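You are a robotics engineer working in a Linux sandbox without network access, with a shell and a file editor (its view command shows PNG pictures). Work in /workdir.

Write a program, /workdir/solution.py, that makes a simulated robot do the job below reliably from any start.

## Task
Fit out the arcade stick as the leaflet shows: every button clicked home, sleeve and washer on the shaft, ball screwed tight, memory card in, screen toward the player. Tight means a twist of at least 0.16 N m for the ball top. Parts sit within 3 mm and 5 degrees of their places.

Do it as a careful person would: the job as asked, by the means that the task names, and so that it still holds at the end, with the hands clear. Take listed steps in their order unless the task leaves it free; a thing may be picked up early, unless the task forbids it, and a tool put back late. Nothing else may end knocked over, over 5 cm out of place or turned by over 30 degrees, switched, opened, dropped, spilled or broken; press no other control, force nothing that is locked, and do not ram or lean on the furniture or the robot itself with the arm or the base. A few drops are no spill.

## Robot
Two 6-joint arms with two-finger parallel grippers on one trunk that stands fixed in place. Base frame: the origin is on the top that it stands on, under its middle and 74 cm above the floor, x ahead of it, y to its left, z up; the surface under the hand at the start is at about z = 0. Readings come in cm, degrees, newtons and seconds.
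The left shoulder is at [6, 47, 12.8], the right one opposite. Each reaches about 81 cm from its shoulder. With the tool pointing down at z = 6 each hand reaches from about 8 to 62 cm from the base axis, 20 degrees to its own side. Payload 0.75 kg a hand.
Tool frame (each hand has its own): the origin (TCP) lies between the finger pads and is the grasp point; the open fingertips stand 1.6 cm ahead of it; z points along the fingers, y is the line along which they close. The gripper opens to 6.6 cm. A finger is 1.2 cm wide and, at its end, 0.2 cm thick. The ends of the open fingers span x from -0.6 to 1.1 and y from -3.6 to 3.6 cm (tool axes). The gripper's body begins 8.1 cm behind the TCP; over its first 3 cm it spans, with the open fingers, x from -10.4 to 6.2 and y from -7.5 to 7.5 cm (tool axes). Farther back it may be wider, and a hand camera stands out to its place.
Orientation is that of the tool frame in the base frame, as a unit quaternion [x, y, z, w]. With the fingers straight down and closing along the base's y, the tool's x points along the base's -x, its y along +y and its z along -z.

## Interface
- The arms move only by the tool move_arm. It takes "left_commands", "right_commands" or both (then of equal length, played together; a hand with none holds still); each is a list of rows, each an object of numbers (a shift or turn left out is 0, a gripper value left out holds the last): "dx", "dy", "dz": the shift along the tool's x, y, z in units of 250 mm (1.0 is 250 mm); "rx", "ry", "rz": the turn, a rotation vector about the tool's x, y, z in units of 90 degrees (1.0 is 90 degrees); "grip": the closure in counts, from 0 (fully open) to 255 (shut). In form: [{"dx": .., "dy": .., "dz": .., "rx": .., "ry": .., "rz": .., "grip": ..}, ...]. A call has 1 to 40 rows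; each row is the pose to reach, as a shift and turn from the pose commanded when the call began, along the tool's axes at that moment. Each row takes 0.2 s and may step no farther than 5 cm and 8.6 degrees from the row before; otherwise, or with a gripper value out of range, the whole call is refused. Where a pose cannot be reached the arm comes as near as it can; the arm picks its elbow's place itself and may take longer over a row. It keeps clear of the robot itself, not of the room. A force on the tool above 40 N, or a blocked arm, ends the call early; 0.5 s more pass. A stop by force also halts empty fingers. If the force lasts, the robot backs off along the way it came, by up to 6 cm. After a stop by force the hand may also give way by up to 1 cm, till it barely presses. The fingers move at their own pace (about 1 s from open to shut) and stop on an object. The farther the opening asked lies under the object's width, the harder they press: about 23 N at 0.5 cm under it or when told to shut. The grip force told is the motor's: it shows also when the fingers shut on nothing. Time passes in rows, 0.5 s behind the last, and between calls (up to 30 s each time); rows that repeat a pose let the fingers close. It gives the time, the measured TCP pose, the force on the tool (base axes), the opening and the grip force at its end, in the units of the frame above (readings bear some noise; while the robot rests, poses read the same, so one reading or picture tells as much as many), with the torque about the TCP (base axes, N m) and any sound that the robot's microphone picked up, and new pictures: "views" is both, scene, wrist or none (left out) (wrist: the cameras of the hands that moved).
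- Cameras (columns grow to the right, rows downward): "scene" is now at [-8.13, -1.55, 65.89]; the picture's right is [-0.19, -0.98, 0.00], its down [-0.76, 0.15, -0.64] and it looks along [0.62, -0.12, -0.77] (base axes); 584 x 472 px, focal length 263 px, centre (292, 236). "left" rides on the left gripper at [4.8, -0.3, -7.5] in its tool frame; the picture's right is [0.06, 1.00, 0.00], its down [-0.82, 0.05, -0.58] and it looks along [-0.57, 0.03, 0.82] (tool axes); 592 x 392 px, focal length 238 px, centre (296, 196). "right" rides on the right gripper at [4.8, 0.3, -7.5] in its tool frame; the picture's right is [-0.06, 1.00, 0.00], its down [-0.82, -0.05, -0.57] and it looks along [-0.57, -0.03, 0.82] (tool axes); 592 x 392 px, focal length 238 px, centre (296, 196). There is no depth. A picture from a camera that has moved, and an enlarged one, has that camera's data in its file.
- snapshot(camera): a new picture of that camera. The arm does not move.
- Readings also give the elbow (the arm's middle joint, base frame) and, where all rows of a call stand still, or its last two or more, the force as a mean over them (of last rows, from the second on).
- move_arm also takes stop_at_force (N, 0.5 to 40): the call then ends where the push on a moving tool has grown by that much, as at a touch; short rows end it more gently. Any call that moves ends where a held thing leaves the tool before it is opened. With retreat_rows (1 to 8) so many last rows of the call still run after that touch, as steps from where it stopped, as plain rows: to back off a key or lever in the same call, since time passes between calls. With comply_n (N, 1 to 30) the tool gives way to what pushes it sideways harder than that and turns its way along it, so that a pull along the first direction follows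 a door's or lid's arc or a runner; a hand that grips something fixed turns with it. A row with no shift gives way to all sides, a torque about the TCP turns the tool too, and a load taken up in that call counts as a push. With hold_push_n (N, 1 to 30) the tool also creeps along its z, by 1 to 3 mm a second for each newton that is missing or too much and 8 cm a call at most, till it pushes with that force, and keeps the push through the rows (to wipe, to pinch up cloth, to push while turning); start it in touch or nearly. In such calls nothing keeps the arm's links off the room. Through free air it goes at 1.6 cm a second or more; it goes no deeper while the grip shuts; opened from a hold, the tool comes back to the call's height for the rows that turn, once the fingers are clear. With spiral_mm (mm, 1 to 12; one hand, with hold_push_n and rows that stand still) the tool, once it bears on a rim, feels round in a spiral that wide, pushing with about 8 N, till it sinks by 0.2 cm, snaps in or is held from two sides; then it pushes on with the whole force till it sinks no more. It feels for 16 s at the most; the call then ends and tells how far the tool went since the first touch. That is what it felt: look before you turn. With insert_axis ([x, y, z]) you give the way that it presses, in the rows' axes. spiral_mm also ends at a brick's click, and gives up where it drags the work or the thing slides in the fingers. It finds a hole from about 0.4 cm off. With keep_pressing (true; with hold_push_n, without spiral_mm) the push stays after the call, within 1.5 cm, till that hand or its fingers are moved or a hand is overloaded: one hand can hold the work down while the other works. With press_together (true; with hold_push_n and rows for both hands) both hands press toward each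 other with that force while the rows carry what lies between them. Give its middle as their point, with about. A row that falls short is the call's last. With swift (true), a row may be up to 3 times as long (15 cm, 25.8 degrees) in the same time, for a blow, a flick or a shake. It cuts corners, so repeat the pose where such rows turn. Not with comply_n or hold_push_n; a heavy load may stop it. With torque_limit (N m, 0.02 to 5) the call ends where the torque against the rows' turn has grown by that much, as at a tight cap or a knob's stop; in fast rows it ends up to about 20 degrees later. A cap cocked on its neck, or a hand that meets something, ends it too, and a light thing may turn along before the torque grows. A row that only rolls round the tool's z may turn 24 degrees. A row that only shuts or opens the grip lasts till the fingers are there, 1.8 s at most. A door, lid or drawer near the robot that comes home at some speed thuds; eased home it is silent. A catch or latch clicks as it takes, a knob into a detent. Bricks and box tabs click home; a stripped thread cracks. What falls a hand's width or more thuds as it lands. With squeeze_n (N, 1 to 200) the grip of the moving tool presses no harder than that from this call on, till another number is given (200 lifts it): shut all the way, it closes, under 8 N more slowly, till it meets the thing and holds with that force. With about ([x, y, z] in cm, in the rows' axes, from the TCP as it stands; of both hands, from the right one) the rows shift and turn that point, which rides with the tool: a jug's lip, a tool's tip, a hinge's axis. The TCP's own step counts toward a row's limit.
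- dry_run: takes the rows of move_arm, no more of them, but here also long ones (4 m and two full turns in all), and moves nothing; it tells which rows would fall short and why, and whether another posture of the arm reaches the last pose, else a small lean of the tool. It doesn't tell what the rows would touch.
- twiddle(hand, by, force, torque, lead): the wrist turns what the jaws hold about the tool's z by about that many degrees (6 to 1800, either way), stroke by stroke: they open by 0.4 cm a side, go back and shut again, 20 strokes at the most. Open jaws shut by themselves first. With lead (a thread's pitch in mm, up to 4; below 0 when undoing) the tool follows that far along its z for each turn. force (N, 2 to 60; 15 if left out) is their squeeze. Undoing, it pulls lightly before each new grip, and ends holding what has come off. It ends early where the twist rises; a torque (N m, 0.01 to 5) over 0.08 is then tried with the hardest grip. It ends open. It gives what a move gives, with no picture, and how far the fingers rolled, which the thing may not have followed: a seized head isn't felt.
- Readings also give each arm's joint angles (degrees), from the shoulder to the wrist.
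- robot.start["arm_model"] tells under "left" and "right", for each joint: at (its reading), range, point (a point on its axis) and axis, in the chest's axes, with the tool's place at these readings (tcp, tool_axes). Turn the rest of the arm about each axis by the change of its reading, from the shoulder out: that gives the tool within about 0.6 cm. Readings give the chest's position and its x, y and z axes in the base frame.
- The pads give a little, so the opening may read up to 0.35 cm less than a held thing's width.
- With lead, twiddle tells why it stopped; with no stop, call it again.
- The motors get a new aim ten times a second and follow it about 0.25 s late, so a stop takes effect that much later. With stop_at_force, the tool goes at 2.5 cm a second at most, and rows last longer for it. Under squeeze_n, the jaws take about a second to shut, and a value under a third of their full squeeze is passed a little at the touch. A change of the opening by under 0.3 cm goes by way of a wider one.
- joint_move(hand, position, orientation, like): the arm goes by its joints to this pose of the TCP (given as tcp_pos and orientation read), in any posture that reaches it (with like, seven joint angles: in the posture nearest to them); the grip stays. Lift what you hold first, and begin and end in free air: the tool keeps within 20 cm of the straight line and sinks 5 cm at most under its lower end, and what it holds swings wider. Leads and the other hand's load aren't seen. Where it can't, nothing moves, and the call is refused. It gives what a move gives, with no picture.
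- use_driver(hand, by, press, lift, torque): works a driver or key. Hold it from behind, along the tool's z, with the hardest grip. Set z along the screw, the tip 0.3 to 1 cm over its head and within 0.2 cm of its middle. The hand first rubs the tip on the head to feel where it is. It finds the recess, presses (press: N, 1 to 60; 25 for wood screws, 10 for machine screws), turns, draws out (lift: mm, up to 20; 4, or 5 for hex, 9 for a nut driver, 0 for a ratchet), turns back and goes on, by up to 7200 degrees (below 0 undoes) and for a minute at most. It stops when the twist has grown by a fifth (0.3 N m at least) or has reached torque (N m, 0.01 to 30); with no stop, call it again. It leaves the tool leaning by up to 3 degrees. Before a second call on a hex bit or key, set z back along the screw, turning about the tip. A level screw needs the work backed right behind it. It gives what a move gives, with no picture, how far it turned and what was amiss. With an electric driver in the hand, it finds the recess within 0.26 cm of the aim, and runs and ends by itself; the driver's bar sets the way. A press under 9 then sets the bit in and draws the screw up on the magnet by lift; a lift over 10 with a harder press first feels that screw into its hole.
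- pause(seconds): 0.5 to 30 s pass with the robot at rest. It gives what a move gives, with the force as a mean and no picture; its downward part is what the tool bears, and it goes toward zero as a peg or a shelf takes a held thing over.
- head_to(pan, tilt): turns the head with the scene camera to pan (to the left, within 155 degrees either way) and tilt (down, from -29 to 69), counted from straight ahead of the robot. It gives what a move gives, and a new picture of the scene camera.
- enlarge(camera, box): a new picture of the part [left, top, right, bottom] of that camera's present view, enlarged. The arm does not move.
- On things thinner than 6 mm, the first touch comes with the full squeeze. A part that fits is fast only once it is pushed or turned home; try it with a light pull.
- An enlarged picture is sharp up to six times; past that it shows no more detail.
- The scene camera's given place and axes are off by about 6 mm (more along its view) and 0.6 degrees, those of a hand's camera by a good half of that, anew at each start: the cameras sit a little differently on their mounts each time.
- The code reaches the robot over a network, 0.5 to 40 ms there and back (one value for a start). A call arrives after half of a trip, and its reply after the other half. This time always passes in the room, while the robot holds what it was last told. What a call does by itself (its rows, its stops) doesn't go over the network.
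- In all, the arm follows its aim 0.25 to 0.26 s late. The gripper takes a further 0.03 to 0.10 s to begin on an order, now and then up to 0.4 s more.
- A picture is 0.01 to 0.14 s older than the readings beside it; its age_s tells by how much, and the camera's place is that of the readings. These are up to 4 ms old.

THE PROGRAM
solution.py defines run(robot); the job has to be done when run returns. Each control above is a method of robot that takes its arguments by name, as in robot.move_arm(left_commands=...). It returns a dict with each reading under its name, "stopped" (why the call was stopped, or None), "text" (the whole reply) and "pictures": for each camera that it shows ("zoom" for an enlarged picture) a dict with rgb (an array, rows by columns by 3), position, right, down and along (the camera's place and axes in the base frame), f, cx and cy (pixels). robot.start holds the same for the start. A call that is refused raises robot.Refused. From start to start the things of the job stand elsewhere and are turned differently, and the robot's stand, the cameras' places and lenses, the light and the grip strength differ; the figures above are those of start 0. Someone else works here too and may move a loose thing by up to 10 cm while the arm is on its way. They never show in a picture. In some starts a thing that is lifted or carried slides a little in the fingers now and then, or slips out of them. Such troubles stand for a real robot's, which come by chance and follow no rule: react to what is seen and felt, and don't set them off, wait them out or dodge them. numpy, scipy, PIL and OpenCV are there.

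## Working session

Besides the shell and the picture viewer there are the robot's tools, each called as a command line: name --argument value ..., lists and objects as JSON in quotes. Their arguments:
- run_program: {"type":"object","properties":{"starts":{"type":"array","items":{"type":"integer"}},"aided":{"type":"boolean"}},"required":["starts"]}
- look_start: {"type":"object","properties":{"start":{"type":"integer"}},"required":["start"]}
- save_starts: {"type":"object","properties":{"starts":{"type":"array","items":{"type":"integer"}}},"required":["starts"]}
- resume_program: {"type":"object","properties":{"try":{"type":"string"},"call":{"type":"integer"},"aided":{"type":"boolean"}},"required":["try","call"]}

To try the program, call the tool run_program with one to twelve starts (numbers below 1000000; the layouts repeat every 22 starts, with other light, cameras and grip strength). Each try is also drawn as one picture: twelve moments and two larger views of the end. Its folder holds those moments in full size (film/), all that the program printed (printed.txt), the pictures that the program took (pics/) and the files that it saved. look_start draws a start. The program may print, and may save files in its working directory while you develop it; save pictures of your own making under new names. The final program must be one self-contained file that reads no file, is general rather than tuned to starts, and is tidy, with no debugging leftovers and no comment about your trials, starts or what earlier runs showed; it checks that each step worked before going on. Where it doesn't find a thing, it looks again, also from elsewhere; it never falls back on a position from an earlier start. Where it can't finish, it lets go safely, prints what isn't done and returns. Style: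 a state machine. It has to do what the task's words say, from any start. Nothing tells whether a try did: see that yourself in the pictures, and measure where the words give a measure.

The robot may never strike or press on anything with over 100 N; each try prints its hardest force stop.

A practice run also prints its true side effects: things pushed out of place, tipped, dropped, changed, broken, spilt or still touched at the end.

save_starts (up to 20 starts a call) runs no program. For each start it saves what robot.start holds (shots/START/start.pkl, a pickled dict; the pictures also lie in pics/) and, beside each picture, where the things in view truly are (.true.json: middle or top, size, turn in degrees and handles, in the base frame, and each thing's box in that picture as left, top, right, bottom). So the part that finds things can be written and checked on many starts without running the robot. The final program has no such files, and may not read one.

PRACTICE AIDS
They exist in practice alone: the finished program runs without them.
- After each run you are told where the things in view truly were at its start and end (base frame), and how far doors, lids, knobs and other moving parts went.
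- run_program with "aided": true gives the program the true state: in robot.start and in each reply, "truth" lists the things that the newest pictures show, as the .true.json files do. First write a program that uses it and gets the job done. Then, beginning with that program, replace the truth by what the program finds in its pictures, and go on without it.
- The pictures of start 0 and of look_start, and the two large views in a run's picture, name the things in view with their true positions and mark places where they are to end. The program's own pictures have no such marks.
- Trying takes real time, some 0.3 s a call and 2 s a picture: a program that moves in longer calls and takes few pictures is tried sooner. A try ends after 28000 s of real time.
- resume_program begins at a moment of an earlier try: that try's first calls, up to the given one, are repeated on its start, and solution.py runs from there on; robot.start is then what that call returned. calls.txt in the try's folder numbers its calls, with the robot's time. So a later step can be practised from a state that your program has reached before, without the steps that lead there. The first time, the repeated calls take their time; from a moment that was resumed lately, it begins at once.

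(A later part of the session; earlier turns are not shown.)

```bash
cd /workdir && cat src/40_arm.py src/50_plan.py
```

```text
# ---------------------------------------------------------------- the arms

UPPER_ARM = np.array([5.955, 0.0, 30.0])
FOREARM = 30.0
HAND_LENGTH = 19.97
TIP = 1.6
FULL_OPENING = 6.6
JOINT_RANGE = np.array([[-170, -95, 8, -165, 12, -165], [170, 65, 170, 165, 119, 165]])


def finger_edges(opening):
    """Points on the fingers' outlines as the hand camera sees them, with their directions (tool frame)."""
    points, tangents = [], []
    for s in (-1, 1):
        y = opening / 2 - 0.015
        for a, b, count in (((-0.2, y, 1.47), (-0.93, y + 0.206, -0.53), 30),
                            ((0.82, y, 1.46), (-0.2, y, 1.47), 14),
                            ((1.22, y + 1.04, -0.54), (0.82, y + 0.135, 1.46), 30)):
            a, b = np.array(a) * [1, s, 1], np.array(b) * [1, s, 1]
            points.append(a + np.linspace(0.1, 0.9, count)[:, None] * (b - a))
            tangents.append(np.tile(s * (b - a), (count, 1)))
    return np.vstack(points), np.vstack(tangents)


def mount_from_fingers(view):
    """Where the camera sits on the tool, from a view (in the tool frame) of the open fingers."""
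    light = np.log(cv2.GaussianBlur(view.rgb[..., 1], (0, 0), 0.7) + 80)
    points, tangents = finger_edges(FULL_OPENING)
    offset = np.zeros(3)
    for reach in (24, 16, 8, 4, 3, 3):
        pixels, normals = across(view, points - offset, tangents)
        ticks = np.arange(-reach, reach + 0.1, 0.25)
        profile = sample(light, pixels[:, None] + normals[:, None] * ticks[:, None])
        dark = profile[:, :-8] < profile.min(1, keepdims=True) + 0.3
        rise = (profile[:, 8:] - profile[:, :-8]) * dark
        targets, found = pixels + normals * ticks[rise.argmax(1) + 4, None], rise.max(1) > 0.1
        offset = robust_fit(lambda x: ((view.project(points - x) - targets) * normals).sum(1)[found],
                            [1.0] * 3, reach / 6, offset)
    return shift(*offset) @ view.pose


class Blocked(Exception):
    """A move was cut short or cannot be made."""


class Arm:
    """One arm, steered in true poses: it allows for its joints' offsets, sag and friction."""

    def __init__(self, robot, side):
        self.robot, self.side = robot, side
        start = robot.start
        self.shoulder = np.add(start["chest position"], start["arm_model"][side]["point"][1])
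        self.offsets = np.zeros(6)
        self.calibrated = False
        self.balance = None
        self.sounds = ""
        self.read(start)
        self.given_mount = inv(self.reading) @ View.of(start["pictures"][side]).pose
        self.mount = self.given_mount
        self.command = self.q - self.lag(self.q, 0)

    def forward(self, q):
        return (shift(*self.shoulder) @ turn("z", q[0]) @ turn("y", q[1]) @ shift(*UPPER_ARM)
                @ turn("y", q[2] - 90) @ shift(FOREARM) @ turn("x", q[3]) @ turn("y", q[4])
                @ turn("x", q[5]) @ shift(HAND_LENGTH) @ turn("y", 90))

    def to_wrist(self, pose):
        return pose[:3, 3] - HAND_LENGTH * pose[:3, 2] - self.shoulder

    def joints(self, pose):
        """The joint angles, elbow up, that bring the tool to a pose or stretch toward it."""
        w = self.to_wrist(pose)
        out, span, upper = norm(w[:2]), norm(w), norm(UPPER_ARM)
        rise = np.arctan2(w[2], out) + np.arccos(min(1, (upper ** 2 + span ** 2 - FOREARM ** 2) / (2 * upper * span)))
        shoulder = heading(UPPER_ARM[::2]) - np.degrees(rise)
        pitch = heading([out - upper * np.cos(rise), upper * np.sin(rise) - w[2]])
        m = turn("y", -pitch) @ turn("z", -heading(w)) @ pose @ turn("y", -90)
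        return np.array([heading(w), shoulder, pitch + 90 - shoulder, heading([-m[2, 0], m[1, 0]]),
                         heading([m[0, 0], norm(m[1:3, 0])]), heading([m[0, 2], m[0, 1]])])

    def reaches(self, pose, stretch=58.0):
        if norm(self.to_wrist(pose)) > stretch:
            return False
        q = self.joints(pose)
        return bool(np.all((q > JOINT_RANGE[0]) & (q < JOINT_RANGE[1])))

    def bearing(self, point):
        return heading(point[:2] - self.shoulder[:2])

    def read(self, reply):
        self.reply = reply
        self.reading = shift(*reply[f"{self.side}_tcp_pos"])
        self.reading[:3, :3] = Rotation.from_quat(reply[f"{self.side}_orientation"]).as_matrix()
        self.q = self.joints(self.reading)
        self.opening = reply[f"{self.side}_grip_width"]
        self.force = np.array(reply[f"{self.side}_force"])
        self.twist = -np.dot(reply[f"{self.side}_ft_torque"], self.reading[:3, 2])
        self.sounds += "".join(line for line in reply["text"].splitlines() if line.startswith("heard"))

    @property
    def pose(self):
        return self.forward(self.q + self.offsets)

    def view_of(self, picture):
        view = View.of(picture)
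        view.pose = self.forward(self.joints(view.pose @ inv(self.given_mount)) + self.offsets) @ self.mount
        return view

    def jump(self, pose):
        """Goes to a pose by the robot's own planner, after which the command is known exactly."""
        try:
            self.read(self.robot.joint_move(hand=self.side, position=pose[:3, 3].tolist(),
                                            orientation=Rotation.from_matrix(pose[:3, :3]).as_quat().tolist()))
            self.command = self.joints(pose)
        except self.robot.Refused:
            note("jump refused")  #dev
            self.glide(pose, 3)

    def play(self, commands, opening=None, **options):
        """Sends joint commands as rows, with more rows between those that lie far apart."""
        poses, last = [self.forward(self.command)], self.command
        for q in commands:
            step = inv(poses[-1]) @ self.forward(q)
            count = int(max(norm(step[:3, 3]) / 4.6, norm(rotvec_of(step)) / 8.0)) + 1
            poses += [self.forward(between) for between in np.linspace(last, q, count + 1)[1:]]
            last = q
        for first in range(0, len(poses) - 1, 40):
            if not self.send([inv(poses[first]) @ pose for pose in poses[first + 1:first + 41]], opening, **options):
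                raise Blocked(self.reply["stopped"] or "out of reach")
        self.command = last.copy()

    def send(self, steps, opening=None, **options):
        """Sends steps from the commanded pose; False if the call was cut short."""
        rows = [dict(zip(("dx", "dy", "dz", "rx", "ry", "rz"), np.r_[step[:3, 3] / 25, rotvec_of(step) / 90].tolist()))
                for step in steps]
        if opening is not None:
            rows[0]["grip"] = float(255 * (1 - np.clip(opening / FULL_OPENING, 0, 1)))
        self.read(self.robot.move_arm(**{f"{self.side}_commands": rows}, **options))
        if self.reply["stopped"] or "out of reach" in self.reply["text"]:
            self.command = self.q.copy()
            return False
        return True

    def roll(self, angle, **options):
        """Turns the hand about its own axis; False if that was cut short."""
        self.command[5] += angle
        return self.send([turn("z", a) for a in np.linspace(0, angle, int(abs(angle) / 23) + 2)[1:]], **options)

    @staticmethod
    def lag(q, direction):
        """How far the joints stand from their commands while they move in these directions (-1 to 1)."""
        load = np.sin(np.radians(q[1] + 11))
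        rising = np.array([-0.17, 0.6 * load ** 2, -0.08, -0.25, -0.2, -0.25])
        falling = np.array([0.17, 1.6 + 1.5 * load, 0.8, 0.25, 0.45, 0.25])
        return (rising + falling) / 2 + direction * (rising - falling) / 2

    def follow(self, path, **options):
        """Moves through true joint angles, leading each joint by its lag, and ends without strain."""
        commands, last, direction = [], self.q, np.zeros(6)
        for q in np.array(path) - self.offsets:
            direction = np.clip(direction + (q - last) / 0.1, -1, 1)
            commands.append(q - self.lag(q, direction))
            last = q
        self.play([*commands, commands[-1], last - self.lag(last, 0)], **options)

    def line(self, start, goal, pace):
        """Joint angles along a straight way of the tool, slowing down toward its end."""
        step = inv(start) @ goal
        rotvec = rotvec_of(step)
        count = int(1.5 * max(norm(step[:3, 3]) / pace, norm(rotvec) / 7)) + 1
        shares = np.sin(np.linspace(0, np.pi / 2, count + 1)[1:])
        return [self.joints(start @ shift(*(s * step[:3, 3])) @ spin(s * rotvec)) for s in shares]

    def glide(self, goal, pace=1.0, **options):
        self.follow(self.line(self.pose, goal, pace), **options)

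    def turns_to(self, point, target):
        """The turns of waist, shoulder and elbow that bring a point of the tool to a nearby target."""
        here = apply(self.pose, point)
        levers = np.array([apply(self.forward(self.q + self.offsets + 0.1 * d), point) - here for d in np.eye(6)[:3]]) / 0.1
        return np.linalg.solve(levers.T, target - here), levers

    def aim(self, point, target, tolerance):
        """Nudges waist and elbow till the shoulder alone can lower a point of the tool onto a target."""
        for _ in range(5):
            turns, levers = self.turns_to(point, target)
            turns = np.r_[turns * (np.abs(turns) * norm(levers[:, :2], axis=1) > tolerance) * [1, 0, 1], 0, 0, 0]
            if not turns.any() or apply(self.pose, point)[2] < target[2] + 0.2:
                return
            way = np.sign(turns)
            verge = self.q - self.lag(self.q, 0.7 * way)
            self.play([verge + way * np.maximum(0, way * (self.command - verge)) + 0.8 * turns])

    def lower(self, point, height):
        """Lowers a point of the tool a little by the shoulder alone; gives how far it stays above that height."""
        turns, levers = self.turns_to(point, apply(self.pose, point))
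        drop = (height - apply(self.pose, point)[2]) / levers[1, 2] * np.eye(6)[1]
        self.follow([self.q + self.offsets + share * drop for share in (0.25, 0.5, 0.7, 0.85, 1)])
        return apply(self.pose, point)[2] - height

    def grip(self, opening, **options):
        self.play([self.q - self.lag(self.q, 0)] * 2, opening, **options)


# ---------------------------------------------------------------- keeping clear of things

FIXTURES = [(block(200, 200, -10, 0), shift()),  # the bench
            (lathe((5.5, 0), (5.5, 4)), shift()), (lathe((4, 0), (4, 70)), shift()),  # the robot's trunk
            (lathe((11, 0), (11, 5)), shift(6, 47)), (lathe((11, 0), (11, 5)), shift(6, -47)),  # the arms' feet
            (lathe((7.5, 0), (7.5, 17)), shift(6, 47)), (lathe((7.5, 0), (7.5, 17)), shift(6, -47)),
            (block(30, 30, 0, 5), shift(50, 55.5)), (block(30, 30, 0, 11), shift(45, 68)),  # other people's work
            (block(40, 30, 0, 5), shift(40, -89.5))]
HAND_BODY = np.array([(x, y, z) for z in (-8.1, -11) for x in np.linspace(-10.4, 6.2, 9) for y in (-2.3, 0, 2.3)]
                     + [(x, y, z) for z in (-8.1, -11) for x in (-2.7, 0, 2.7) for y in (-7.5, -5, 5, 7.5)]
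                     + [(x, y, z) for z in (-15, -20) for x, y in ((-8, 0), (4, 0), (0, 4), (0, -4))])


def finger_points(opening):
    return np.array([(x, s * (opening / 2 + thickness), TIP - back)
                     for back in (0, 0.7, 1.5, 2.5, 4, 6, 8) for s in (-1, 1)
                     for x in (max(-0.3 - 0.36 * back, -2.7), 0.3, min(0.9 + 0.22 * back, 2.7))
                     for thickness in (0, min(0.2 + 0.42 * back, 3))])


class Solids:
    """Blocks, and cylinders around turned pieces, each given with its pose."""

    def __init__(self, solids):
        self.frames = np.array([inv(pose) for _, pose in solids])
        self.low, self.high = (np.array([end(piece, 0) for piece, _ in solids])[:, None] for end in (np.min, np.max))
        self.round = np.array([norm(piece[:, :2], axis=1).max() < 1.01 * piece[:, :2].max(0).min() for piece, _ in solids])

    def distances(self, points, which):
        frames, high, turned = self.frames[which], self.high[which], self.round[which]
        p = points @ frames[:, :3, :3].transpose(0, 2, 1) + frames[:, None, :3, 3]
        beyond = np.maximum(self.low[which] - p, p - high)
        beyond[turned, :, :2] = norm(p[turned, :, :2], axis=2, keepdims=True) - high[turned, :, :1] - [0, 99]
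        return norm(np.maximum(beyond, 0), axis=2) + np.minimum(beyond.max(2), 0)

    def clearance(self, points):
        """How near the points come to any solid, up to 3 cm."""
        middle = points.mean(0, keepdims=True)
        near = self.distances(middle, np.s_[:])[:, 0] < norm(points - middle, axis=1).max() + 3
        return self.distances(points, near).min(initial=3)

    def room(self, pose, opening):
        """The least room around the hand as it comes straight down to a pose."""
        return min(self.clearance(np.vstack([apply(pose, points) + z * UP for z in (0, 2, 4)]))
                   for points in (finger_points(opening), HAND_BODY))


def solids_on(bench, but=None):
    """Everything that stands on the bench, as pieces with their poses."""
    a, _, _, d = LEAFLET_CORNERS
    solids = [*FIXTURES[1:], (CASE_CORNERS, bench.case), (lathe((0.45, 0), (0.45, SHAFT_TOP)), bench.case @ shift(*SHAFT)),
              (block(4, 22, 0, norm(d - a) + 1), bench.leaflet @ turn("y", angle_between(d - a, UP)) @ shift(3.5))]
    if bench.holder is not None:
        solids.append((HOLDER.corners, bench.holder))
        solids += [(lathe((0.6, 0), (0.6, PEG_TOP)), bench.holder @ shift(y=y)) for y in PEGS]
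    placed = {**bench.loose, **{part: bench.seat(part) for part in bench.fitted}}
    return Solids(solids + [(piece, pose) for part, pose in placed.items() if part is not but for piece in part.pieces])


# ---------------------------------------------------------------- planning

TRAVEL_HEIGHT = 13.5
RELEASE_GAP = 0.7
FIRST_STROKE = 110
LEANS = (0, 10, -10, 20, -20, 30, 40, -38, 52)
PINCHES = {"button": (2.32, 0.85), "card": (5.9, 1.4), "sleeve": (1.9, 0.8), "washer": (0.1, 0.55),
           "ball": (BALL_MIDDLE, 1.1)}  # how high a part is pinched, and how far the fingertips reach past that


@dataclass
class Plan:
    """A pose for an arm's tool, with the fingers' opening there and the pose of the part."""
    cost: float
    arm: Arm
    tool: np.ndarray
    opening: float
    pose: np.ndarray

    @property
    def hold(self):
        return inv(self.tool) @ self.pose


def cheapest(plans):
    return min(plans, key=lambda plan: plan.cost, default=None)


def width_in(part, hold):
    return np.ptp(apply(hold, part.corners)[:, 1])


def posture_cost(arm, tool):
    """How awkward a tool pose is for an arm; infinite where it cannot come straight down to it."""
    if not (arm.reaches(tool, 59.3) and arm.reaches(shift(z=3) @ tool, 60) and apply(tool, HAND_BODY)[:, 2].min() > 0.8):
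        return np.inf
    q, stretch = arm.joints(tool), norm(arm.to_wrist(tool))
    return (angle_between(tool[:3, 2], -UP) / 15 + abs(q[3]) / 40 + (q[5] / 130) ** 2
            + max(0, stretch - 55) / 3 + 2 * max(0, stretch - 57.5))


def room_cost(room):
    return np.inf if room < 0.1 else 5 * max(0, 1.1 - room) ** 2


def pinch(part, pose, yaw, lean):
    """The tool pose that pinches a part, with the fingertips kept off what it lies on."""
    height, past = PINCHES[part.kind]
    tool = pointing_down(apply(pose, [0, 0, height]), yaw, lean) @ shift(0 if part is BALL else -0.25, 0, past - TIP)
    floor = apply(pose, part.corners)[:, 2].min() - (0.8 if part is WASHER and 1.2 < pose[2, 3] < 3 else 0)
    tips = apply(tool, [(-0.3, 0, TIP), (0.9, 0, TIP)])[:, 2].min()
    return shift(z=max(0, floor + (0 if part is WASHER else 0.15) - tips)) @ tool


def grasps(bench, arm, part):
    """The ways in which an arm can take a loose part."""
    pose, solids = bench.loose[part], solids_on(bench, part)
    if part is BALL or part is not CARD and abs(pose[2, 2]) > 0.9:
        yaws = heading(pose[:, 2]) * (abs(pose[2, 2]) < 0.99) + np.arange(0, 360, 15)
    elif abs(pose[2, 2]) > 0.9:
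        yaws = heading(pose[:, 0]) + np.arange(0, 360, 90)
    else:
        yaws = heading(pose[:, 2]) + np.arange(0, 360, 180)
    for yaw, lean in itertools.product(yaws, LEANS):
        tool = pinch(part, pose, yaw, lean)
        cost = posture_cost(arm, tool)
        for gap in (0.8, 0.4) if cost < np.inf else ():
            opening = min(FULL_OPENING, width_in(part, inv(tool) @ pose) + 2 * gap)
            total = cost + room_cost(solids.room(tool, opening)) + 3 * (0.8 - gap)
            if total < np.inf:
                yield Plan(total, arm, tool, opening, pose)


def fittings(bench, arm, part, hold):
    """The ways in which an arm can bring a part, held like this, over its seat."""
    solids, opening = solids_on(bench, part), width_in(part, hold) + RELEASE_GAP
    for yaw in [0] if part is CARD else range(0, 360, 15):
        pose = bench.seat(part) @ turn("z", yaw)
        tool = pose @ inv(hold)
        tool[2, 3] += max(0, PANEL_HEIGHT + 0.75 - apply(tool, finger_points(opening))[:, 2].min())
        if angle_between(tool[:3, 2], -UP) > (8 if part is BALL else 45):
            return
        cost = posture_cost(arm, tool) + (posture_cost(arm, tool @ turn("z", FIRST_STROKE)) if part is BALL else 0)
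        if cost < np.inf and (room := solids.room(tool, opening)) > 0.1:
            view = View(np.empty((390, 590, 0)), shift(z=2) @ tool @ arm.mount, 238, np.array([295, 195]))
            seen = view.shows(view.project(apply(bench.case, LINE_POINTS))).mean()
            yield Plan(cost + room_cost(room + 0.5) + 6 * max(0, 0.6 - seen), arm, tool, opening, tool @ hold)


def free_spots(bench, part):
    """Places on the open bench where both arms work well, each with a cost, the best first."""
    solids, spots = solids_on(bench, part), []
    for x, y in itertools.product(range(8, 50, 2), range(-54, 8, 2)):
        room = solids.distances(np.array([[x, y, 0.5], [x, y, 2.5]]), np.s_[:]).min() - part.radius
        if room > 1.5:
            spots.append((abs(norm([x - 6, y + 47]) - 38) / 8 + 0.6 * max(0, 6 - room), np.array([x, y, 0.0])))
    return sorted(spots, key=lambda spot: spot[0])


def placings(bench, arm, part, hold, spots):
    """The ways in which an arm can lay a held part down on one of these spots, upright if it can."""
    solids, opening = solids_on(bench, part), width_in(part, hold) + 2 * RELEASE_GAP
    upright = heading(-hold[[2, 0], 2])
    if part is BALL:
        leans = {np.clip(upright, min(LEANS), max(LEANS)), 0}
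    else:
        leans = {(upright + s * angle_between(rest[:3, 2], UP) + 180) % 360 - 180 for rest in part.rests for s in (-1, 1)}
    for lean in (lean for lean in leans if min(LEANS) - 8 < lean < max(LEANS) + 8):
        reach = 55 + HAND_LENGTH * np.sin(np.radians(abs(lean)))
        near = [spot for spot in spots if norm(spot[1][:2] - arm.shoulder[:2]) < reach]
        for (spot_cost, spot), yaw in itertools.product(near[:24:3], range(0, 360, 30)):
            tool = pointing_down((0, 0, 0), yaw, lean)
            tool[:3, 3] = spot - [*part.middle(tool @ hold)[:2], apply(tool @ hold, part.corners)[:, 2].min()]
            cost = posture_cost(arm, tool) / 2 + spot_cost + angle_between((tool @ hold)[:3, 2], UP) / 8
            if cost < np.inf and (room := solids.room(tool, opening)) > 0.5:
                yield Plan(cost + room_cost(room), arm, tool, opening, tool @ hold)


def pressings(bench, arm, part):
    """The ways in which an arm can set its shut fingertips on top of a seated part."""
    solids, top = solids_on(bench, part), apply(bench.seat(part), part.height * UP)
    for yaw, lean in itertools.product(range(-180, 180, 30), (0, 10, 20, 30, 40)):
        tool = pointing_down(top, heading(-arm.pose[:, 0]) + yaw, lean) @ shift(-0.3, 0, -TIP)
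        cost = posture_cost(arm, tool)
        if cost < np.inf:
            yield Plan(cost + room_cost(solids.room(tool, 0) + 0.5) + abs(yaw) / 60, arm, tool, 0, bench.seat(part))


def viewpoints(bench, arm, point, facing=UP):
    """The poses from which an arm's camera sees a point well, and a surface there that faces that way."""
    solids = solids_on(bench)
    for yaw, lean in itertools.product(range(0, 360, 20), (-15, 0, 20, 40)):
        tool = pointing_down(point, yaw, lean) @ shift(3, 0, -9)
        cost, eye = posture_cost(arm, tool), apply(tool, arm.mount[:3, 3])
        if cost < np.inf and solids.room(tool, FULL_OPENING) > 1.2:
            screened = solids.clearance(np.linspace(point + 4 * unit(eye - point), eye, 12)) < 0.5
            yield Plan(cost / 2 + 5 * (1 - np.dot(unit(eye - point), facing)) + 3 * screened, arm, tool, FULL_OPENING, tool)


def within_reach(arm, pose, stretch=59.0):
    """The pose, drawn in toward the shoulder as far as need be."""
    w = arm.to_wrist(pose)
    excess = norm(w[:2]) - np.sqrt(stretch ** 2 - w[2] ** 2)
    return shift(*(-max(0, excess) * unit(w[:2]))) @ pose


def route(bench, arm, goal, points):
    """Joint angles that take the tool up, over everything and down to a goal."""
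    solids, start, best = solids_on(bench), arm.pose, (-np.inf, None)
    hang = max(-(points @ pose[2, :3]).min() for pose in (start, goal))

    def lifted(pose, height):
        return within_reach(arm, shift(z=max(0, height - pose[2, 3])) @ pose)

    for height, tuck in itertools.product((0, TRAVEL_HEIGHT - 6, TRAVEL_HEIGHT - 3, TRAVEL_HEIGHT, TRAVEL_HEIGHT + 6), (0, 8)):
        a, b = lifted(start, height + hang), lifted(goal, height + hang)
        step = inv(a) @ b
        count = int(1.4 * max(norm(step[:3, 3]) / 4, np.abs(arm.joints(a) - arm.joints(b)).max() / 9)) + 2
        over = []
        for s in (1 - np.cos(np.linspace(0, np.pi, count + 1)[1:])) / 2:
            pose = arm.forward((1 - s) * arm.joints(a) + s * arm.joints(b))
            pose[2, 3] = (1 - s) * a[2, 3] + s * b[2, 3]
            pose[:2, 3] -= tuck * np.sin(np.pi * s) * unit(arm.to_wrist(pose)[:2])
            over.append(arm.joints(within_reach(arm, pose)))
        room = min(solids.clearance(apply(arm.forward(q), points)) for q in over)
        if room > best[0]:
            best = (room, arm.line(start, a, 2.5) + over + arm.line(b, goal, 2.5))
        if room > 1.3:
            break
    return best[1]
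```

```bash
cd /workdir && cat src/60_eyes.py
```

```text
# ---------------------------------------------------------------- looking

WORK_AREA = np.array([[0, 24, 0], [56, 24, 0], [60, -60, 0], [14, -60, 0], [-2, -38, 0]], float)


class Eyes:
    """Keeps what is known of the bench up to date from the cameras."""

    def __init__(self, robot, bench):
        self.robot, self.bench = robot, bench

    def enlarged(self, camera, view, low, high):
        box = np.r_[np.maximum(low, 0), np.minimum(high, view.size)].astype(int).tolist()
        return self.robot.enlarge(camera=camera, box=box)["pictures"]["zoom"]

    def scene(self, pan, tilt):
        """A plain and a sharp view of the bench, both set right by the case; None if that is not found."""
        whole = View.of(self.robot.head_to(pan=pan, tilt=tilt)["pictures"]["scene"])
        pixels = whole.project(WORK_AREA).clip(0, whole.size)
        middle, size = (pixels.min(0) + pixels.max(0)) / 2, whole.size * max(np.ptp(pixels, axis=0) / whole.size) / 2
        corners = [middle + size * step for step in itertools.product((-1, 0), repeat=2)]
        sharp = stitched(whole, [View.of(self.enlarged("scene", whole, c - 1, c + size + 2)) for c in corners])
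        case = find_case(sharp, shift(*WORK_AREA.mean(0)[:2], PANEL_HEIGHT), 22, range(0, 360, 3), 4)
        if case is None:
            return None
        fix = spin(0.6 * swing(case[:3, 2], UP), whole.eye)
        ray = (fix @ case)[:3, 3] - whole.eye
        fix = shift(*(ray * ((PANEL_HEIGHT - whole.eye[2]) / ray[2] - 1))) @ fix
        self.bench.case, gains = levelled(fix @ case), mat_balance(sharp.rgb)
        return [View(view.rgb * gains, fix @ view.pose, view.focal, view.centre) for view in (whole, sharp)]

    def survey(self, pan, tilt):
        """Finds the case, the leaflet, the holder and the loose parts with the scene camera."""
        bench, views = self.bench, self.scene(pan, tilt)
        if views is None:
            return False
        bench.leaflet = find_leaflet(views[0])
        bench.holder = None
        bench.holder = bench.recognise(views[1], [HOLDER], 0.1).get(HOLDER)
        bench.loose.update(bench.recognise(views[1], bench.unfitted, 0.1))
        return True

    def calibrate(self, arm, shots):
        """Finds an arm's camera mount and joint offsets from (joint readings, picture) pairs over the case.

        Gives the number of pictures that agree with the result."""
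        fingers = View.of(shots[0][1])
        fingers.pose, fingers.rgb = arm.given_mount, np.max([shot[1]["rgb"] for shot in shots], 0).astype(np.float32)
        mount = arm.mount = mount_from_fingers(fingers)
        arm.balance = mat_balance(np.vstack([shot[1]["rgb"] for shot in shots]).astype(np.float32))
        sightings = []
        for q, picture in shots:
            view = arm.view_of(picture)
            case = find_case(view, self.bench.case, 11, range(-21, 22, 3), 12)
            if case is not None:
                sightings.append((q, inv(view.pose) @ case))
                if norm((case - self.bench.case)[:2, 3]) > 2.5:
                    self.bench.case = levelled(case)

        def residuals(x):
            case = levelled(self.bench.case) @ shift(*x[9:11]) @ turn("z", x[11])
            errors = [inv(case) @ arm.forward(q + x[:6]) @ shift(*x[12:]) @ spin(x[6:9], UP) @ mount @ seen
                      for q, seen in sightings]
            return np.concatenate([np.r_[error[:3, 3], 0.25 * rotvec_of(error)] for error in errors])

        if len(sightings) < 2:
            return 0
        x = None
        for scale in (1.0, 0.3, 0.1):
            x = robust_fit(residuals, [0.6, 0.8, 0.8, 2, 2, 2, 0.3, 0.3, 0.3, 0.5, 0.5, 0.7, 0.3, 0.3], scale, x)
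        arm.offsets, arm.mount = x[:6], spin(x[6:9], UP) @ mount
        note('calib', arm.side, x, 'mount', mount[:3, 3], 'res', np.abs(residuals(x)).reshape(-1, 6).max(1))  #dev
        return int((np.abs(residuals(x)).reshape(-1, 6).max(1) < 0.25).sum())

    def hand_view(self, arm):
        view = arm.view_of(self.robot.snapshot(camera=arm.side)["pictures"][arm.side])
        view.rgb *= arm.balance
        return view

    def close_up(self, arm, view, points):
        """An enlarged view of some points with a margin around them."""
        pixels = view.project(points)
        half = view.size * min(0.5, max(1 / 10, *(0.5 * np.ptp(pixels, axis=0) + 22) / view.size))
        middle = np.clip((pixels.min(0) + pixels.max(0)) / 2, half, view.size - half)
        zoom = arm.view_of(self.enlarged(arm.side, view, middle - half, middle + half))
        zoom.rgb *= arm.balance
        return zoom

    def update_case(self, view):
        case = find_case(view, self.bench.case, 11, range(-21, 22, 3), 7)
        if case is not None:
            self.bench.case = case
        return case is not None

    def update_parts(self, arm, view, near, held=None):
        """Recognises the loose parts around a point in a hand camera's view, past the pieces that are held."""
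        bench, screened = self.bench, finger_mask(arm, view) | silhouette(view, held or [], 6)
        found = bench.recognise(view, bench.unfitted[held is not None:], 0.3, screened, near)
        for part, pose in found.items():
            bench.loose[part] = turned_like(part, pose, bench.loose.get(part, pose))
        return found

    def locate(self, arm, view, part, wide):
        """Updates a loose part's pose, widely or closely; False if the view does not show the part."""
        known = not wide or part in self.update_parts(arm, view, self.bench.loose[part][:3, 3])
        spread = [0.2, 0.2, 0.25] if known else [0.6, 0.6, 0.3]
        pose, share = refine(view, part, self.bench.loose[part], [*spread, 0.01, 0.01, 0.01 if part is BALL else 3])
        note("locate", wide, known, P(pose), round(share, 2), tru(arm, part))  #dev
        if share > 0.35:
            self.bench.loose[part] = pose
        return wide and known or share > (0.4 if known else 0.6)

    def held(self, arm, view, part, hold):
        """The pose of a part in the fingers (tool frame), and the share of its outline that agrees."""
        view = View(view.rgb, arm.mount, view.focal, view.centre)
        spread = np.array([0.35, 0.06, 0.35, *([0.01] * 3 if part is BALL else [1, 5, 1])])
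        fit = refine(view, part, hold, spread)
        return fit if fit[1] > 0.65 else max(fit, refine(view, part, hold, 2.2 * spread), key=lambda option: option[1])

    def over_seat(self, view, part, height, leeway):
        """How high a part, expected at about that height, stands over its seat; None if it is not seen there."""
        hidden = max(0, -part.seat[2] - height)
        shown = replace(part, pieces=tuple(np.maximum(piece, [-9, -9, hidden]) for piece in part.pieces))
        pose, share = refine(view, shown, self.bench.seat(part) @ shift(z=height), [0.04, 0.04, leeway, 0.5, 0.5, 0.5])
        note("over_seat", P(inv(self.bench.seat(part)) @ pose), round(share, 2))  #dev
        return (inv(self.bench.seat(part)) @ pose)[2, 3] if share > 0.45 else None


def finger_mask(arm, view):
    """Which pixels of a hand camera's view the fingers cover."""
    points = finger_points(arm.opening)
    fingers = [points[s * points[:, 1] > 0] for s in (-1, 1)]
    return silhouette(View(view.rgb, arm.mount, view.focal, view.centre), fingers, int(view.focal / 100))
```

```bash
cd /workdir && cat src/70_job.py
```

```text
# ---------------------------------------------------------------- the job

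PARKING = {"left": pointing_down((30, 44, 26), 0), "right": pointing_down((30, -47, 26), 0)}
HEAD_POSES = ((-20, 58), (-8, 54), (-32, 62))
# Heights of a part's foot over the panel: clear of its seat, where the fit gets close, and where it is let go.
INSERTIONS = {"button": (0, 0, -0.9), "card": (0, 0, -3.3), "sleeve": (SHAFT_TOP, 2.7, 0.3),
              "washer": (SHAFT_TOP, 2.6, 0.8), "ball": (SHAFT_TOP, SHAFT_TOP, SHAFT_TOP)}
NUDGES = np.vstack([np.zeros((2, 3)), ring(0.09, 0, 4), apply(turn("z", 45), ring(0.16, 0, 4))])
LIGHT_SQUEEZE, FULL_SQUEEZE = 8, 200
TIGHT = 0.3  # N m as the wrist reads it, which includes its own friction


class State(Enum):
    PREPARE = auto()
    SURVEY = auto()
    SEARCH = auto()
    CHOOSE = auto()
    CALIBRATE = auto()
    EXAMINE = auto()
    GRASP = auto()
    PUT_DOWN = auto()
    CARRY = auto()
    INSERT = auto()
    PRESS = auto()
    THREAD = auto()
    SCREW = auto()
    TIGHTEN = auto()
    CHECK = auto()
    RECOVER = auto()
    FINISH = auto()
    DONE = auto()


# How often a state may come round for one part before the job is given up.
PATIENCE = {state: 12 for state in State} | {State.CHOOSE: 80, State.SEARCH: 40, State.INSERT: 30, State.SCREW: 20}


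class Job:
    """The state machine. The method named after a state does that step and returns the next state."""

    def __init__(self, robot):
        self.robot, self.bench = robot, Bench()
        self.eyes = Eyes(robot, self.bench)
        self.arms = Arm(robot, "left"), Arm(robot, "right")
        self.arm = self.arms[1]
        self.part = STEPS[0]
        self.plan = None  # where the tool is going
        self.hold = None  # the pose of the part in the tool's frame, while it is held
        self.examined = False  # whether it is known which way the loose part faces
        self.threaded = False
        self.last_seen = None
        self.visits = Counter()

    def run(self):
        state = State.PREPARE
        while state is not State.DONE:
            self.visits[state] += 1
            if self.visits[state] > PATIENCE[state]:
                print(f"{self.part.name}: no progress in {state.name}")
                state = State.DONE if state is State.FINISH else State.FINISH
                continue
            note("==", state.name, self.part.name, self.arm.side, self.arm.reply["clock"])  #dev
            checkpoint(self, state)  #dev
            try:
                state = getattr(self, state.name.lower())()
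            except (Blocked, self.robot.Refused) as trouble:
                print(f"{self.part.name}: {state.name} was cut short ({trouble})")
                note("!! blocked", trouble)  #dev
                state = State.FINISH if state is State.FINISH else State.RECOVER
        left = ", ".join(part.name for part in self.bench.unfitted)
        print(f"Not done: {left}" if left else "The arcade stick is fitted out.")

    # ---- finding the next part

    def prepare(self):
        for arm in self.arms:
            arm.jump(PARKING[arm.side])
        return State.SURVEY

    def survey(self):
        self.park()
        found = self.eyes.survey(*HEAD_POSES[(self.visits[State.SURVEY] - 1) % len(HEAD_POSES)])
        note("survey", found, {p.name[:6]: P(T)[:3].round(1).tolist() for p, T in self.bench.loose.items()})  #dev
        return State.CHOOSE if found else State.SURVEY

    def search(self):
        """Looks at one more of the places that the scene camera sees badly."""
        around_case = [(0, 13), (-9, 13), (9, 13), (-18, 0), (18, 0), (-7, 0), (7, 0), (-7, -13), (7, -13)]
        places = [*([] if self.last_seen is None else [self.last_seen[:2]]),
                  *(apply(self.bench.case, [*place, 0])[:2] for place in around_case),
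                  *itertools.product((48, 30, 14), (-52, -35, -17, 0, 17)), (2, -28), (2, 20)]
        place = np.array([*places[(self.visits[State.SEARCH] - 1) % len(places)], PANEL_HEIGHT])
        plan = self.best(plan for arm in self.arms for plan in viewpoints(self.bench, arm, place))
        if plan is None:
            return State.SEARCH
        if not self.employ(plan.arm):
            return State.CALIBRATE
        self.travel(plan.tool, FULL_OPENING)
        self.eyes.update_parts(self.arm, self.eyes.hand_view(self.arm), place)
        return State.CHOOSE if self.visits[State.SEARCH] % 10 or self.part in self.bench.loose else State.SURVEY

    def choose(self):
        """Picks the arm and the grasp: one that can fit the part, or else one that can lay it down better."""
        bench, part = self.bench, self.part
        if part not in bench.loose:
            return State.SEARCH if self.visits[State.SURVEY] else State.SURVEY
        if part in (CARD, BALL) and not self.examined:
            return State.EXAMINE
        spots, best = free_spots(bench, part), (np.inf, None)
        for grasp in sorted((plan for arm in self.arms for plan in grasps(bench, arm, part)), key=self.price):
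            if self.price(grasp) < best[0]:
                onward = self.onward(grasp.arm, grasp.hold, spots, best[0] - self.price(grasp))[0]
                best = min(best, (self.price(grasp) + onward, grasp), key=lambda option: option[0])
        self.plan = best[1]
        if self.plan is None:
            return self.lose()
        note("choose", round(best[0], 1), self.plan.arm.side, round(self.plan.cost, 1), P(self.plan.tool))  #dev
        return State.GRASP if self.employ(self.plan.arm) else State.CALIBRATE

    def calibrate(self):
        arm, shots = self.arm, []
        over = self.bench.case[:3, 3] + 11 * UP
        spread = 55 if norm(over - arm.shoulder) < 58 else 40
        for yaw in arm.bearing(over) + np.array([-spread, 0, spread]) * (1.2 - 0.2 * self.visits[State.CALIBRATE]):
            self.travel(within_reach(arm, pointing_down(over, yaw) @ shift(5), 57), FULL_OPENING)
            shots.append((arm.q, self.robot.snapshot(camera=arm.side)["pictures"][arm.side]))
        agreeing = self.eyes.calibrate(arm, shots)
        arm.calibrated = agreeing >= (3 if self.visits[State.CALIBRATE] < 3 else 2)
        return State.CHOOSE if agreeing else State.SURVEY

    def examine(self):
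        """Finds out which way the card's screen or the ball's hole faces."""
        bench, part, pose = self.bench, self.part, self.bench.loose[self.part]
        if part is CARD:
            point, sides = apply(pose, 4.5 * UP), [pose[:3, 1], -pose[:3, 1]]
        else:
            point, sides = part.middle(pose), [UP]
        plan = self.best(plan for arm in self.arms for side in sides for plan in viewpoints(bench, arm, point, side))
        if plan is None:
            return self.lose()
        if not self.employ(plan.arm):
            return State.CALIBRATE
        self.travel(plan.tool, FULL_OPENING)
        view = self.eyes.hand_view(self.arm)
        if not self.eyes.locate(self.arm, view, part, wide=True):
            return self.lose()
        if norm(part.middle(bench.loose[part]) - part.middle(pose)) < 3:
            pose = bench.loose[part]
            view = self.eyes.close_up(self.arm, view, apply(pose, part.corners))
            seen = with_screen(view, pose) if part is CARD else with_hole(view, pose)
            bench.loose[part], self.examined = pose if seen is None else seen, True
            note("examined", round(heading(bench.loose[part][:, 0])), bench.loose[part][:3, 2], tru(self.arm, part))  #dev
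        return State.CHOOSE

    # ---- taking it

    def grasp(self):
        bench, arm, part, plan = self.bench, self.arm, self.part, self.plan
        self.travel(within_reach(arm, shift(z=6) @ plan.tool), FULL_OPENING)
        for height in (2.2, 0.4):
            if not self.eyes.locate(arm, self.eyes.hand_view(arm), part, wide=height > 1):
                return self.lose()
            if norm(part.middle(bench.loose[part]) - part.middle(plan.pose)) > 2.5:
                self.examined = False
                return State.CHOOSE
            plan = cheapest(replace(option, cost=option.cost + change / 5) for option in grasps(bench, arm, part)
                            if (change := norm(rotvec_of(inv(plan.tool) @ option.tool))) < 20)
            if plan is None:
                return State.CHOOSE
            arm.glide(shift(z=height) @ plan.tool, opening=plan.opening)
        arm.aim(np.zeros(3), plan.tool[:3, 3], 0.08)
        arm.lower(np.zeros(3), plan.tool[2, 3])
        arm.grip(0, squeeze_n=FULL_SQUEEZE)
        hold = inv(arm.pose) @ plan.pose
        note("gripped", P(arm.pose) - P(plan.tool), arm.opening, round(width_in(part, hold), 2), "hold", P(hold))  #dev
        if abs(arm.opening + 0.15 - width_in(part, hold)) > 0.55:
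            self.let_go(plan.opening)
            return State.CHOOSE
        self.hold, self.last_seen = hold, bench.loose.pop(part)[:3, 3]
        arm.glide(shift(z=3) @ plan.tool)
        return self.next_with_part() if self.check_hold(self.eyes.hand_view(arm)) else State.RECOVER

    def put_down(self):
        bench, arm, part = self.bench, self.arm, self.part
        plan = cheapest(placings(bench, arm, part, self.hold, free_spots(bench, part)))
        if plan is None:
            raise Blocked("no place to lay it down")
        self.travel(shift(z=3) @ plan.tool)
        view = self.eyes.hand_view(arm)
        if not self.check_hold(view):
            return State.RECOVER
        self.eyes.update_parts(arm, view, plan.pose[:3, 3], pieces_at(part, arm.pose @ self.hold))
        if solids_on(bench).clearance(apply(plan.pose, part.corners)) < 0.5:
            return State.PUT_DOWN
        goal = plan.pose @ inv(self.hold)
        arm.glide(shift(z=0.6) @ goal)
        self.descend(shift(z=-0.8) @ goal, 0.3)
        bench.loose[part], self.examined = arm.pose @ self.hold, False
        note("put", P(bench.loose[part]), bench.loose[part][:3, 2])  #dev
        self.let_go(plan.opening)
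        return State.CHOOSE

    # ---- fitting it

    def carry(self):
        self.plan = cheapest(fittings(self.bench, self.arm, self.part, self.hold))
        if self.plan is None:
            return State.PUT_DOWN
        note("carry", round(self.plan.cost, 1), P(self.plan.tool), self.arm.joints(self.plan.tool))  #dev
        self.travel(within_reach(self.arm, self.tool_at(INSERTIONS[self.part.kind][0] + 2.2)))
        return self.look_at_work(close=False) or State.INSERT

    def insert(self):
        """One try at bringing the held part into or onto its seat, aimed a little differently each time."""
        arm, part = self.arm, self.part
        clear, close, free = INSERTIONS[part.kind]
        nudge = NUDGES[(self.visits[State.INSERT] - 1) % len(NUDGES)]
        arm.glide(self.tool_at(clear + 0.6, nudge))
        if (detour := self.look_at_work(close=True)):
            return detour
        if clear > close or norm((self.tool_at(close + 0.55, nudge) - arm.pose)[:3] * [4, 4, 4, 1]) > 0.3:
            arm.glide(self.tool_at(close + 0.55, nudge), 0.3)
        foot = self.hold[:3, 3]
        target = apply(self.tool_at(close, nudge), foot)
        arm.aim(foot, target, 0.07 if part.kind == "button" else 0.05)
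        note("aimed", self.at(), nudge)  #dev
        entered = arm.lower(foot, target[2] - 0.45) < 0.3
        note("lowered", self.at(), arm.force, tru(arm, part))  #dev
        if part is BALL:
            return State.THREAD
        free = max(free, (inv(self.bench.case) @ self.plan.pose)[2, 3])
        if not (entered and self.descend(self.tool_at(free, nudge), 0.5)):
            return State.INSERT if self.visits[State.INSERT] % len(NUDGES) else State.PUT_DOWN
        self.eyes.update_case(self.eyes.hand_view(arm))
        note("in", self.at(), arm.force, tru(arm, part))  #dev
        if norm((inv(self.bench.seat(part)) @ arm.pose @ self.hold)[:2, 3]) > 0.8:
            return State.RECOVER
        self.let_go(self.plan.opening)
        return State.PRESS if part.kind in ("button", "card") else State.CHECK

    def press(self):
        """Pushes a button till it clicks, or the card till it bottoms."""
        arm, part = self.arm, self.part
        tool = cheapest(pressings(self.bench, arm, part)).tool
        arm.glide(shift(z=3) @ tool, 2, opening=FULL_OPENING)
        view, seat = self.eyes.hand_view(arm), self.bench.seat(part)
        self.eyes.update_case(view)
        if self.eyes.over_seat(view, part, 0.4, 0.5) is None:
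            return State.CHECK
        tool = shift(*(self.bench.seat(part) - seat)[:3, 3]) @ tool
        arm.glide(shift(z=2.2) @ tool, opening=0)
        arm.sounds = ""
        arm.glide(shift(z=0.3) @ tool, 0.5)
        step = arm.joints(shift(z=-0.25) @ tool) - arm.joints(tool)
        for _ in range(16):
            note("press", (arm.pose - tool)[:3, 3], arm.force, arm.sounds)  #dev
            if arm.sounds or arm.force[2] > (10 if part is CARD else 28):
                break
            arm.play([arm.command + step * (2 if arm.force[2] < 3 else 1)])
        home = part is CARD or "snap" in arm.sounds or self.visits[State.PRESS] > 2
        arm.glide(shift(z=3) @ tool)
        return State.CHECK if home else State.PRESS

    def thread(self):
        """Gives the ball its first turn on the stud, and tries with a light pull whether it has caught."""
        arm = self.arm
        start = shift(z=-0.2) @ arm.pose
        arm.follow([arm.joints(start @ spin([0, 0, angle], self.hold[:3, 3]))
                    for angle in np.linspace(0, FIRST_STROKE, 17)], opening=0, squeeze_n=LIGHT_SQUEEZE)
        note("first stroke", self.at(), arm.force, tru(arm, BALL))  #dev
        arm.glide(shift(z=0.6) @ arm.pose, 0.3)
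        view = self.eyes.hand_view(arm)
        self.eyes.update_case(view)
        self.check_hold(view)
        height = (inv(self.bench.seat(BALL)) @ arm.pose @ self.hold)[:3, 3]
        note("pulled", self.at(), arm.force, tru(arm, BALL))  #dev
        self.threaded = height[2] + BALL.seat[2] < SHAFT_TOP + 0.05 and norm(height[:2]) < 0.5
        if self.threaded:
            self.hold = None
            return State.SCREW
        arm.grip(0, squeeze_n=FULL_SQUEEZE)
        return State.CARRY

    def screw(self):
        """One stroke of the wrist with a light grip."""
        height = self.regrip_ball(-150, LIGHT_SQUEEZE)
        if height is None:
            return State.CHECK
        free = self.arm.roll(300, torque_limit=0.12)
        note("stroke", round(height, 2), free, self.arm.twist, self.arm.force, tru(self.arm, BALL))  #dev
        return State.SCREW if free and self.arm.twist < 0.12 and self.visits[State.SCREW] < 10 else State.TIGHTEN

    def tighten(self):
        """Turns the ball by small steps with the full grip till the twist is there."""
        if self.regrip_ball(-30, FULL_SQUEEZE) is None:
            return State.CHECK
        twists = []
        while len(twists) < 16 and np.sum(np.array(twists) > TIGHT) < 3:
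            self.arm.roll(2.5)
            twists.append(self.arm.twist)
        note("twists", np.array(twists), self.arm.sounds, tru(self.arm, BALL))  #dev
        if sorted(twists)[-3] < 0.8 * TIGHT:
            return State.SCREW
        self.let_go(2 * BALL_RADIUS + 1.2)
        return State.CHECK

    def check(self):
        """Looks whether the part sits in its place, and goes on to the next one."""
        bench, arm, part = self.bench, self.arm, self.part
        if self.visits[State.CHECK] % 2:
            arm.grip(FULL_OPENING)
        elif (plan := cheapest(viewpoints(bench, arm, apply(bench.case, [*part.seat[:2], 0])))):
            self.travel(plan.tool)
        view = self.eyes.hand_view(arm)
        height = self.eyes.over_seat(view, part, 0, 0.3) if self.eyes.update_case(view) else None
        note("check", height, tru(arm, part))  #dev
        if height is not None and height < 0.22:
            bench.fitted.append(part)
            if not bench.unfitted:
                return State.FINISH
            self.part, self.examined, self.last_seen = bench.unfitted[0], False, None
            self.visits.clear()
            return State.CHOOSE
        if self.visits[State.CHECK] % 2:
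            return State.CHECK
        if height is not None and part.kind in ("button", "card"):
            return State.PRESS
        self.last_seen, self.threaded = bench.seat(part)[:3, 3], False
        return self.lose()

    # ---- when things go wrong, and the end

    def recover(self):
        """Gets clear after a move was cut short or the part has left the fingers."""
        arm = self.arm
        if self.threaded:
            return State.SCREW
        if self.hold is not None:
            self.last_seen = arm.pose[:3, 3]
        arm.glide(within_reach(arm, shift(z=4) @ arm.pose))
        if self.hold is not None and self.check_hold(self.eyes.hand_view(arm)):
            arm.jump(within_reach(arm, shift(z=3) @ arm.pose))
            return self.next_with_part()
        return self.lose()

    def finish(self):
        if self.hold is not None and self.visits[State.FINISH] < 4:
            self.put_down()
            return State.FINISH
        if self.threaded and self.arm.opening < 2 * BALL_RADIUS + 0.5:
            self.let_go(2 * BALL_RADIUS + 1.2)
        self.park()
        return State.DONE

    # ---- what the states share

    def price(self, plan):
        return plan.cost + (plan.arm is not self.arm) + (plan.arm.side == "left") * (2 - plan.arm.calibrated)

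    def best(self, plans):
        return min(plans, key=self.price, default=None)

    def onward(self, arm, hold, spots, bound=np.inf):
        """The cost of the best thing to do with the part held like this, and the state that does it."""
        options = [(plan.cost, State.CARRY) for plan in fittings(self.bench, arm, self.part, hold)]
        if min([bound, *(cost for cost, _ in options)]) > 5:
            options += [(plan.cost + 5, State.PUT_DOWN) for plan in placings(self.bench, arm, self.part, hold, spots)]
        return min(options, key=lambda option: option[0], default=(np.inf, State.PUT_DOWN))

    def next_with_part(self):
        return self.onward(self.arm, self.hold, free_spots(self.bench, self.part))[1]

    def lose(self):
        """Forgets where the part is, so that it is looked for anew."""
        self.bench.loose.pop(self.part, None)
        self.hold, self.examined = None, False
        return State.SURVEY

    def employ(self, arm):
        """Makes an arm the working one, with the other out of the way; False if it is yet to be calibrated."""
        if arm is not self.arm:
            self.park()
            self.arm = arm
        return arm.calibrated

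    def park(self):
        parking = PARKING[self.arm.side]
        if norm((self.arm.pose - parking)[:3, 3]) > 3:
            self.travel(shift(z=-4) @ parking, FULL_OPENING if self.hold is None else None)
            self.arm.jump(parking)

    def travel(self, goal, opening=None):
        points = [finger_points(max(self.arm.opening, opening or 0)), HAND_BODY]
        if self.hold is not None:
            points.append(apply(self.hold, self.part.corners[::1 + len(self.part.corners) // 60]))
        self.arm.follow(route(self.bench, self.arm, goal, np.vstack(points)), opening=opening)

    def descend(self, goal, step):
        """Goes straight down to a pose in short steps; False if something bears the tool before."""
        drop = self.arm.pose[2, 3] - goal[2, 3]
        for height in np.linspace(drop, 0, int(np.ceil(drop / step)) + 1)[1:] if drop > 0.1 else ():
            self.arm.glide(shift(*height * self.bench.case[:3, 2]) @ goal, 0.3)
            note("  down", round(height, 2), round(self.arm.pose[2, 3] - goal[2, 3] - height, 2), self.arm.force)  #dev
            if self.arm.pose[2, 3] - goal[2, 3] - height > 0.35:
                return False
        return True

    def let_go(self, opening):
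        self.arm.grip(opening)
        self.hold = None
        self.arm.glide(within_reach(self.arm, shift(z=3.5) @ self.arm.pose, 60))

    def tool_at(self, height, nudge=(0, 0, 0)):
        """The tool pose that brings the held part's foot to that height over the panel, in line with its seat."""
        yaw = 0 if self.part is CARD else heading((inv(self.bench.case) @ self.plan.pose)[:, 0])
        return self.bench.case @ shift(*self.part.seat[:2], height) @ shift(*nudge) @ turn("z", yaw) @ inv(self.hold)

    def check_hold(self, view):
        """Measures how the part lies in the fingers; False if it has left them."""
        if self.arm.opening < 0.8:
            return False
        hold, share = self.eyes.held(self.arm, view, self.part, self.hold)
        note("held", P(hold), round(share, 2), self.arm.opening); keep_held(self.arm, hold, self.part)  #dev
        if share > 0.4:
            self.hold = hold
        return True

    def look_at_work(self, close):
        """Measures the case and the held part anew; gives the state to go to if the way down is not free."""
        arm, seat = self.arm, self.bench.seat(self.part)
        view = self.eyes.hand_view(arm)
        if not self.eyes.update_case(view):
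            self.park()
            self.eyes.scene(*HEAD_POSES[0])
            return State.CARRY
        if close:
            view = self.eyes.close_up(arm, view, apply(arm.pose @ self.hold, self.part.corners))
        if not self.check_hold(view):
            return State.RECOVER
        if norm((self.bench.seat(self.part) - seat)[:3, 3]) > 1.5 or posture_cost(arm, self.tool_at(self.part.seat[2])) == np.inf:
            return State.CARRY
        return None
    def at(self): return P(inv(self.bench.case @ shift(*self.part.seat[:2])) @ self.arm.pose @ self.hold)  #dev


def run(robot):
    robot = Log(robot)  #dev
    Job(robot).run()
```

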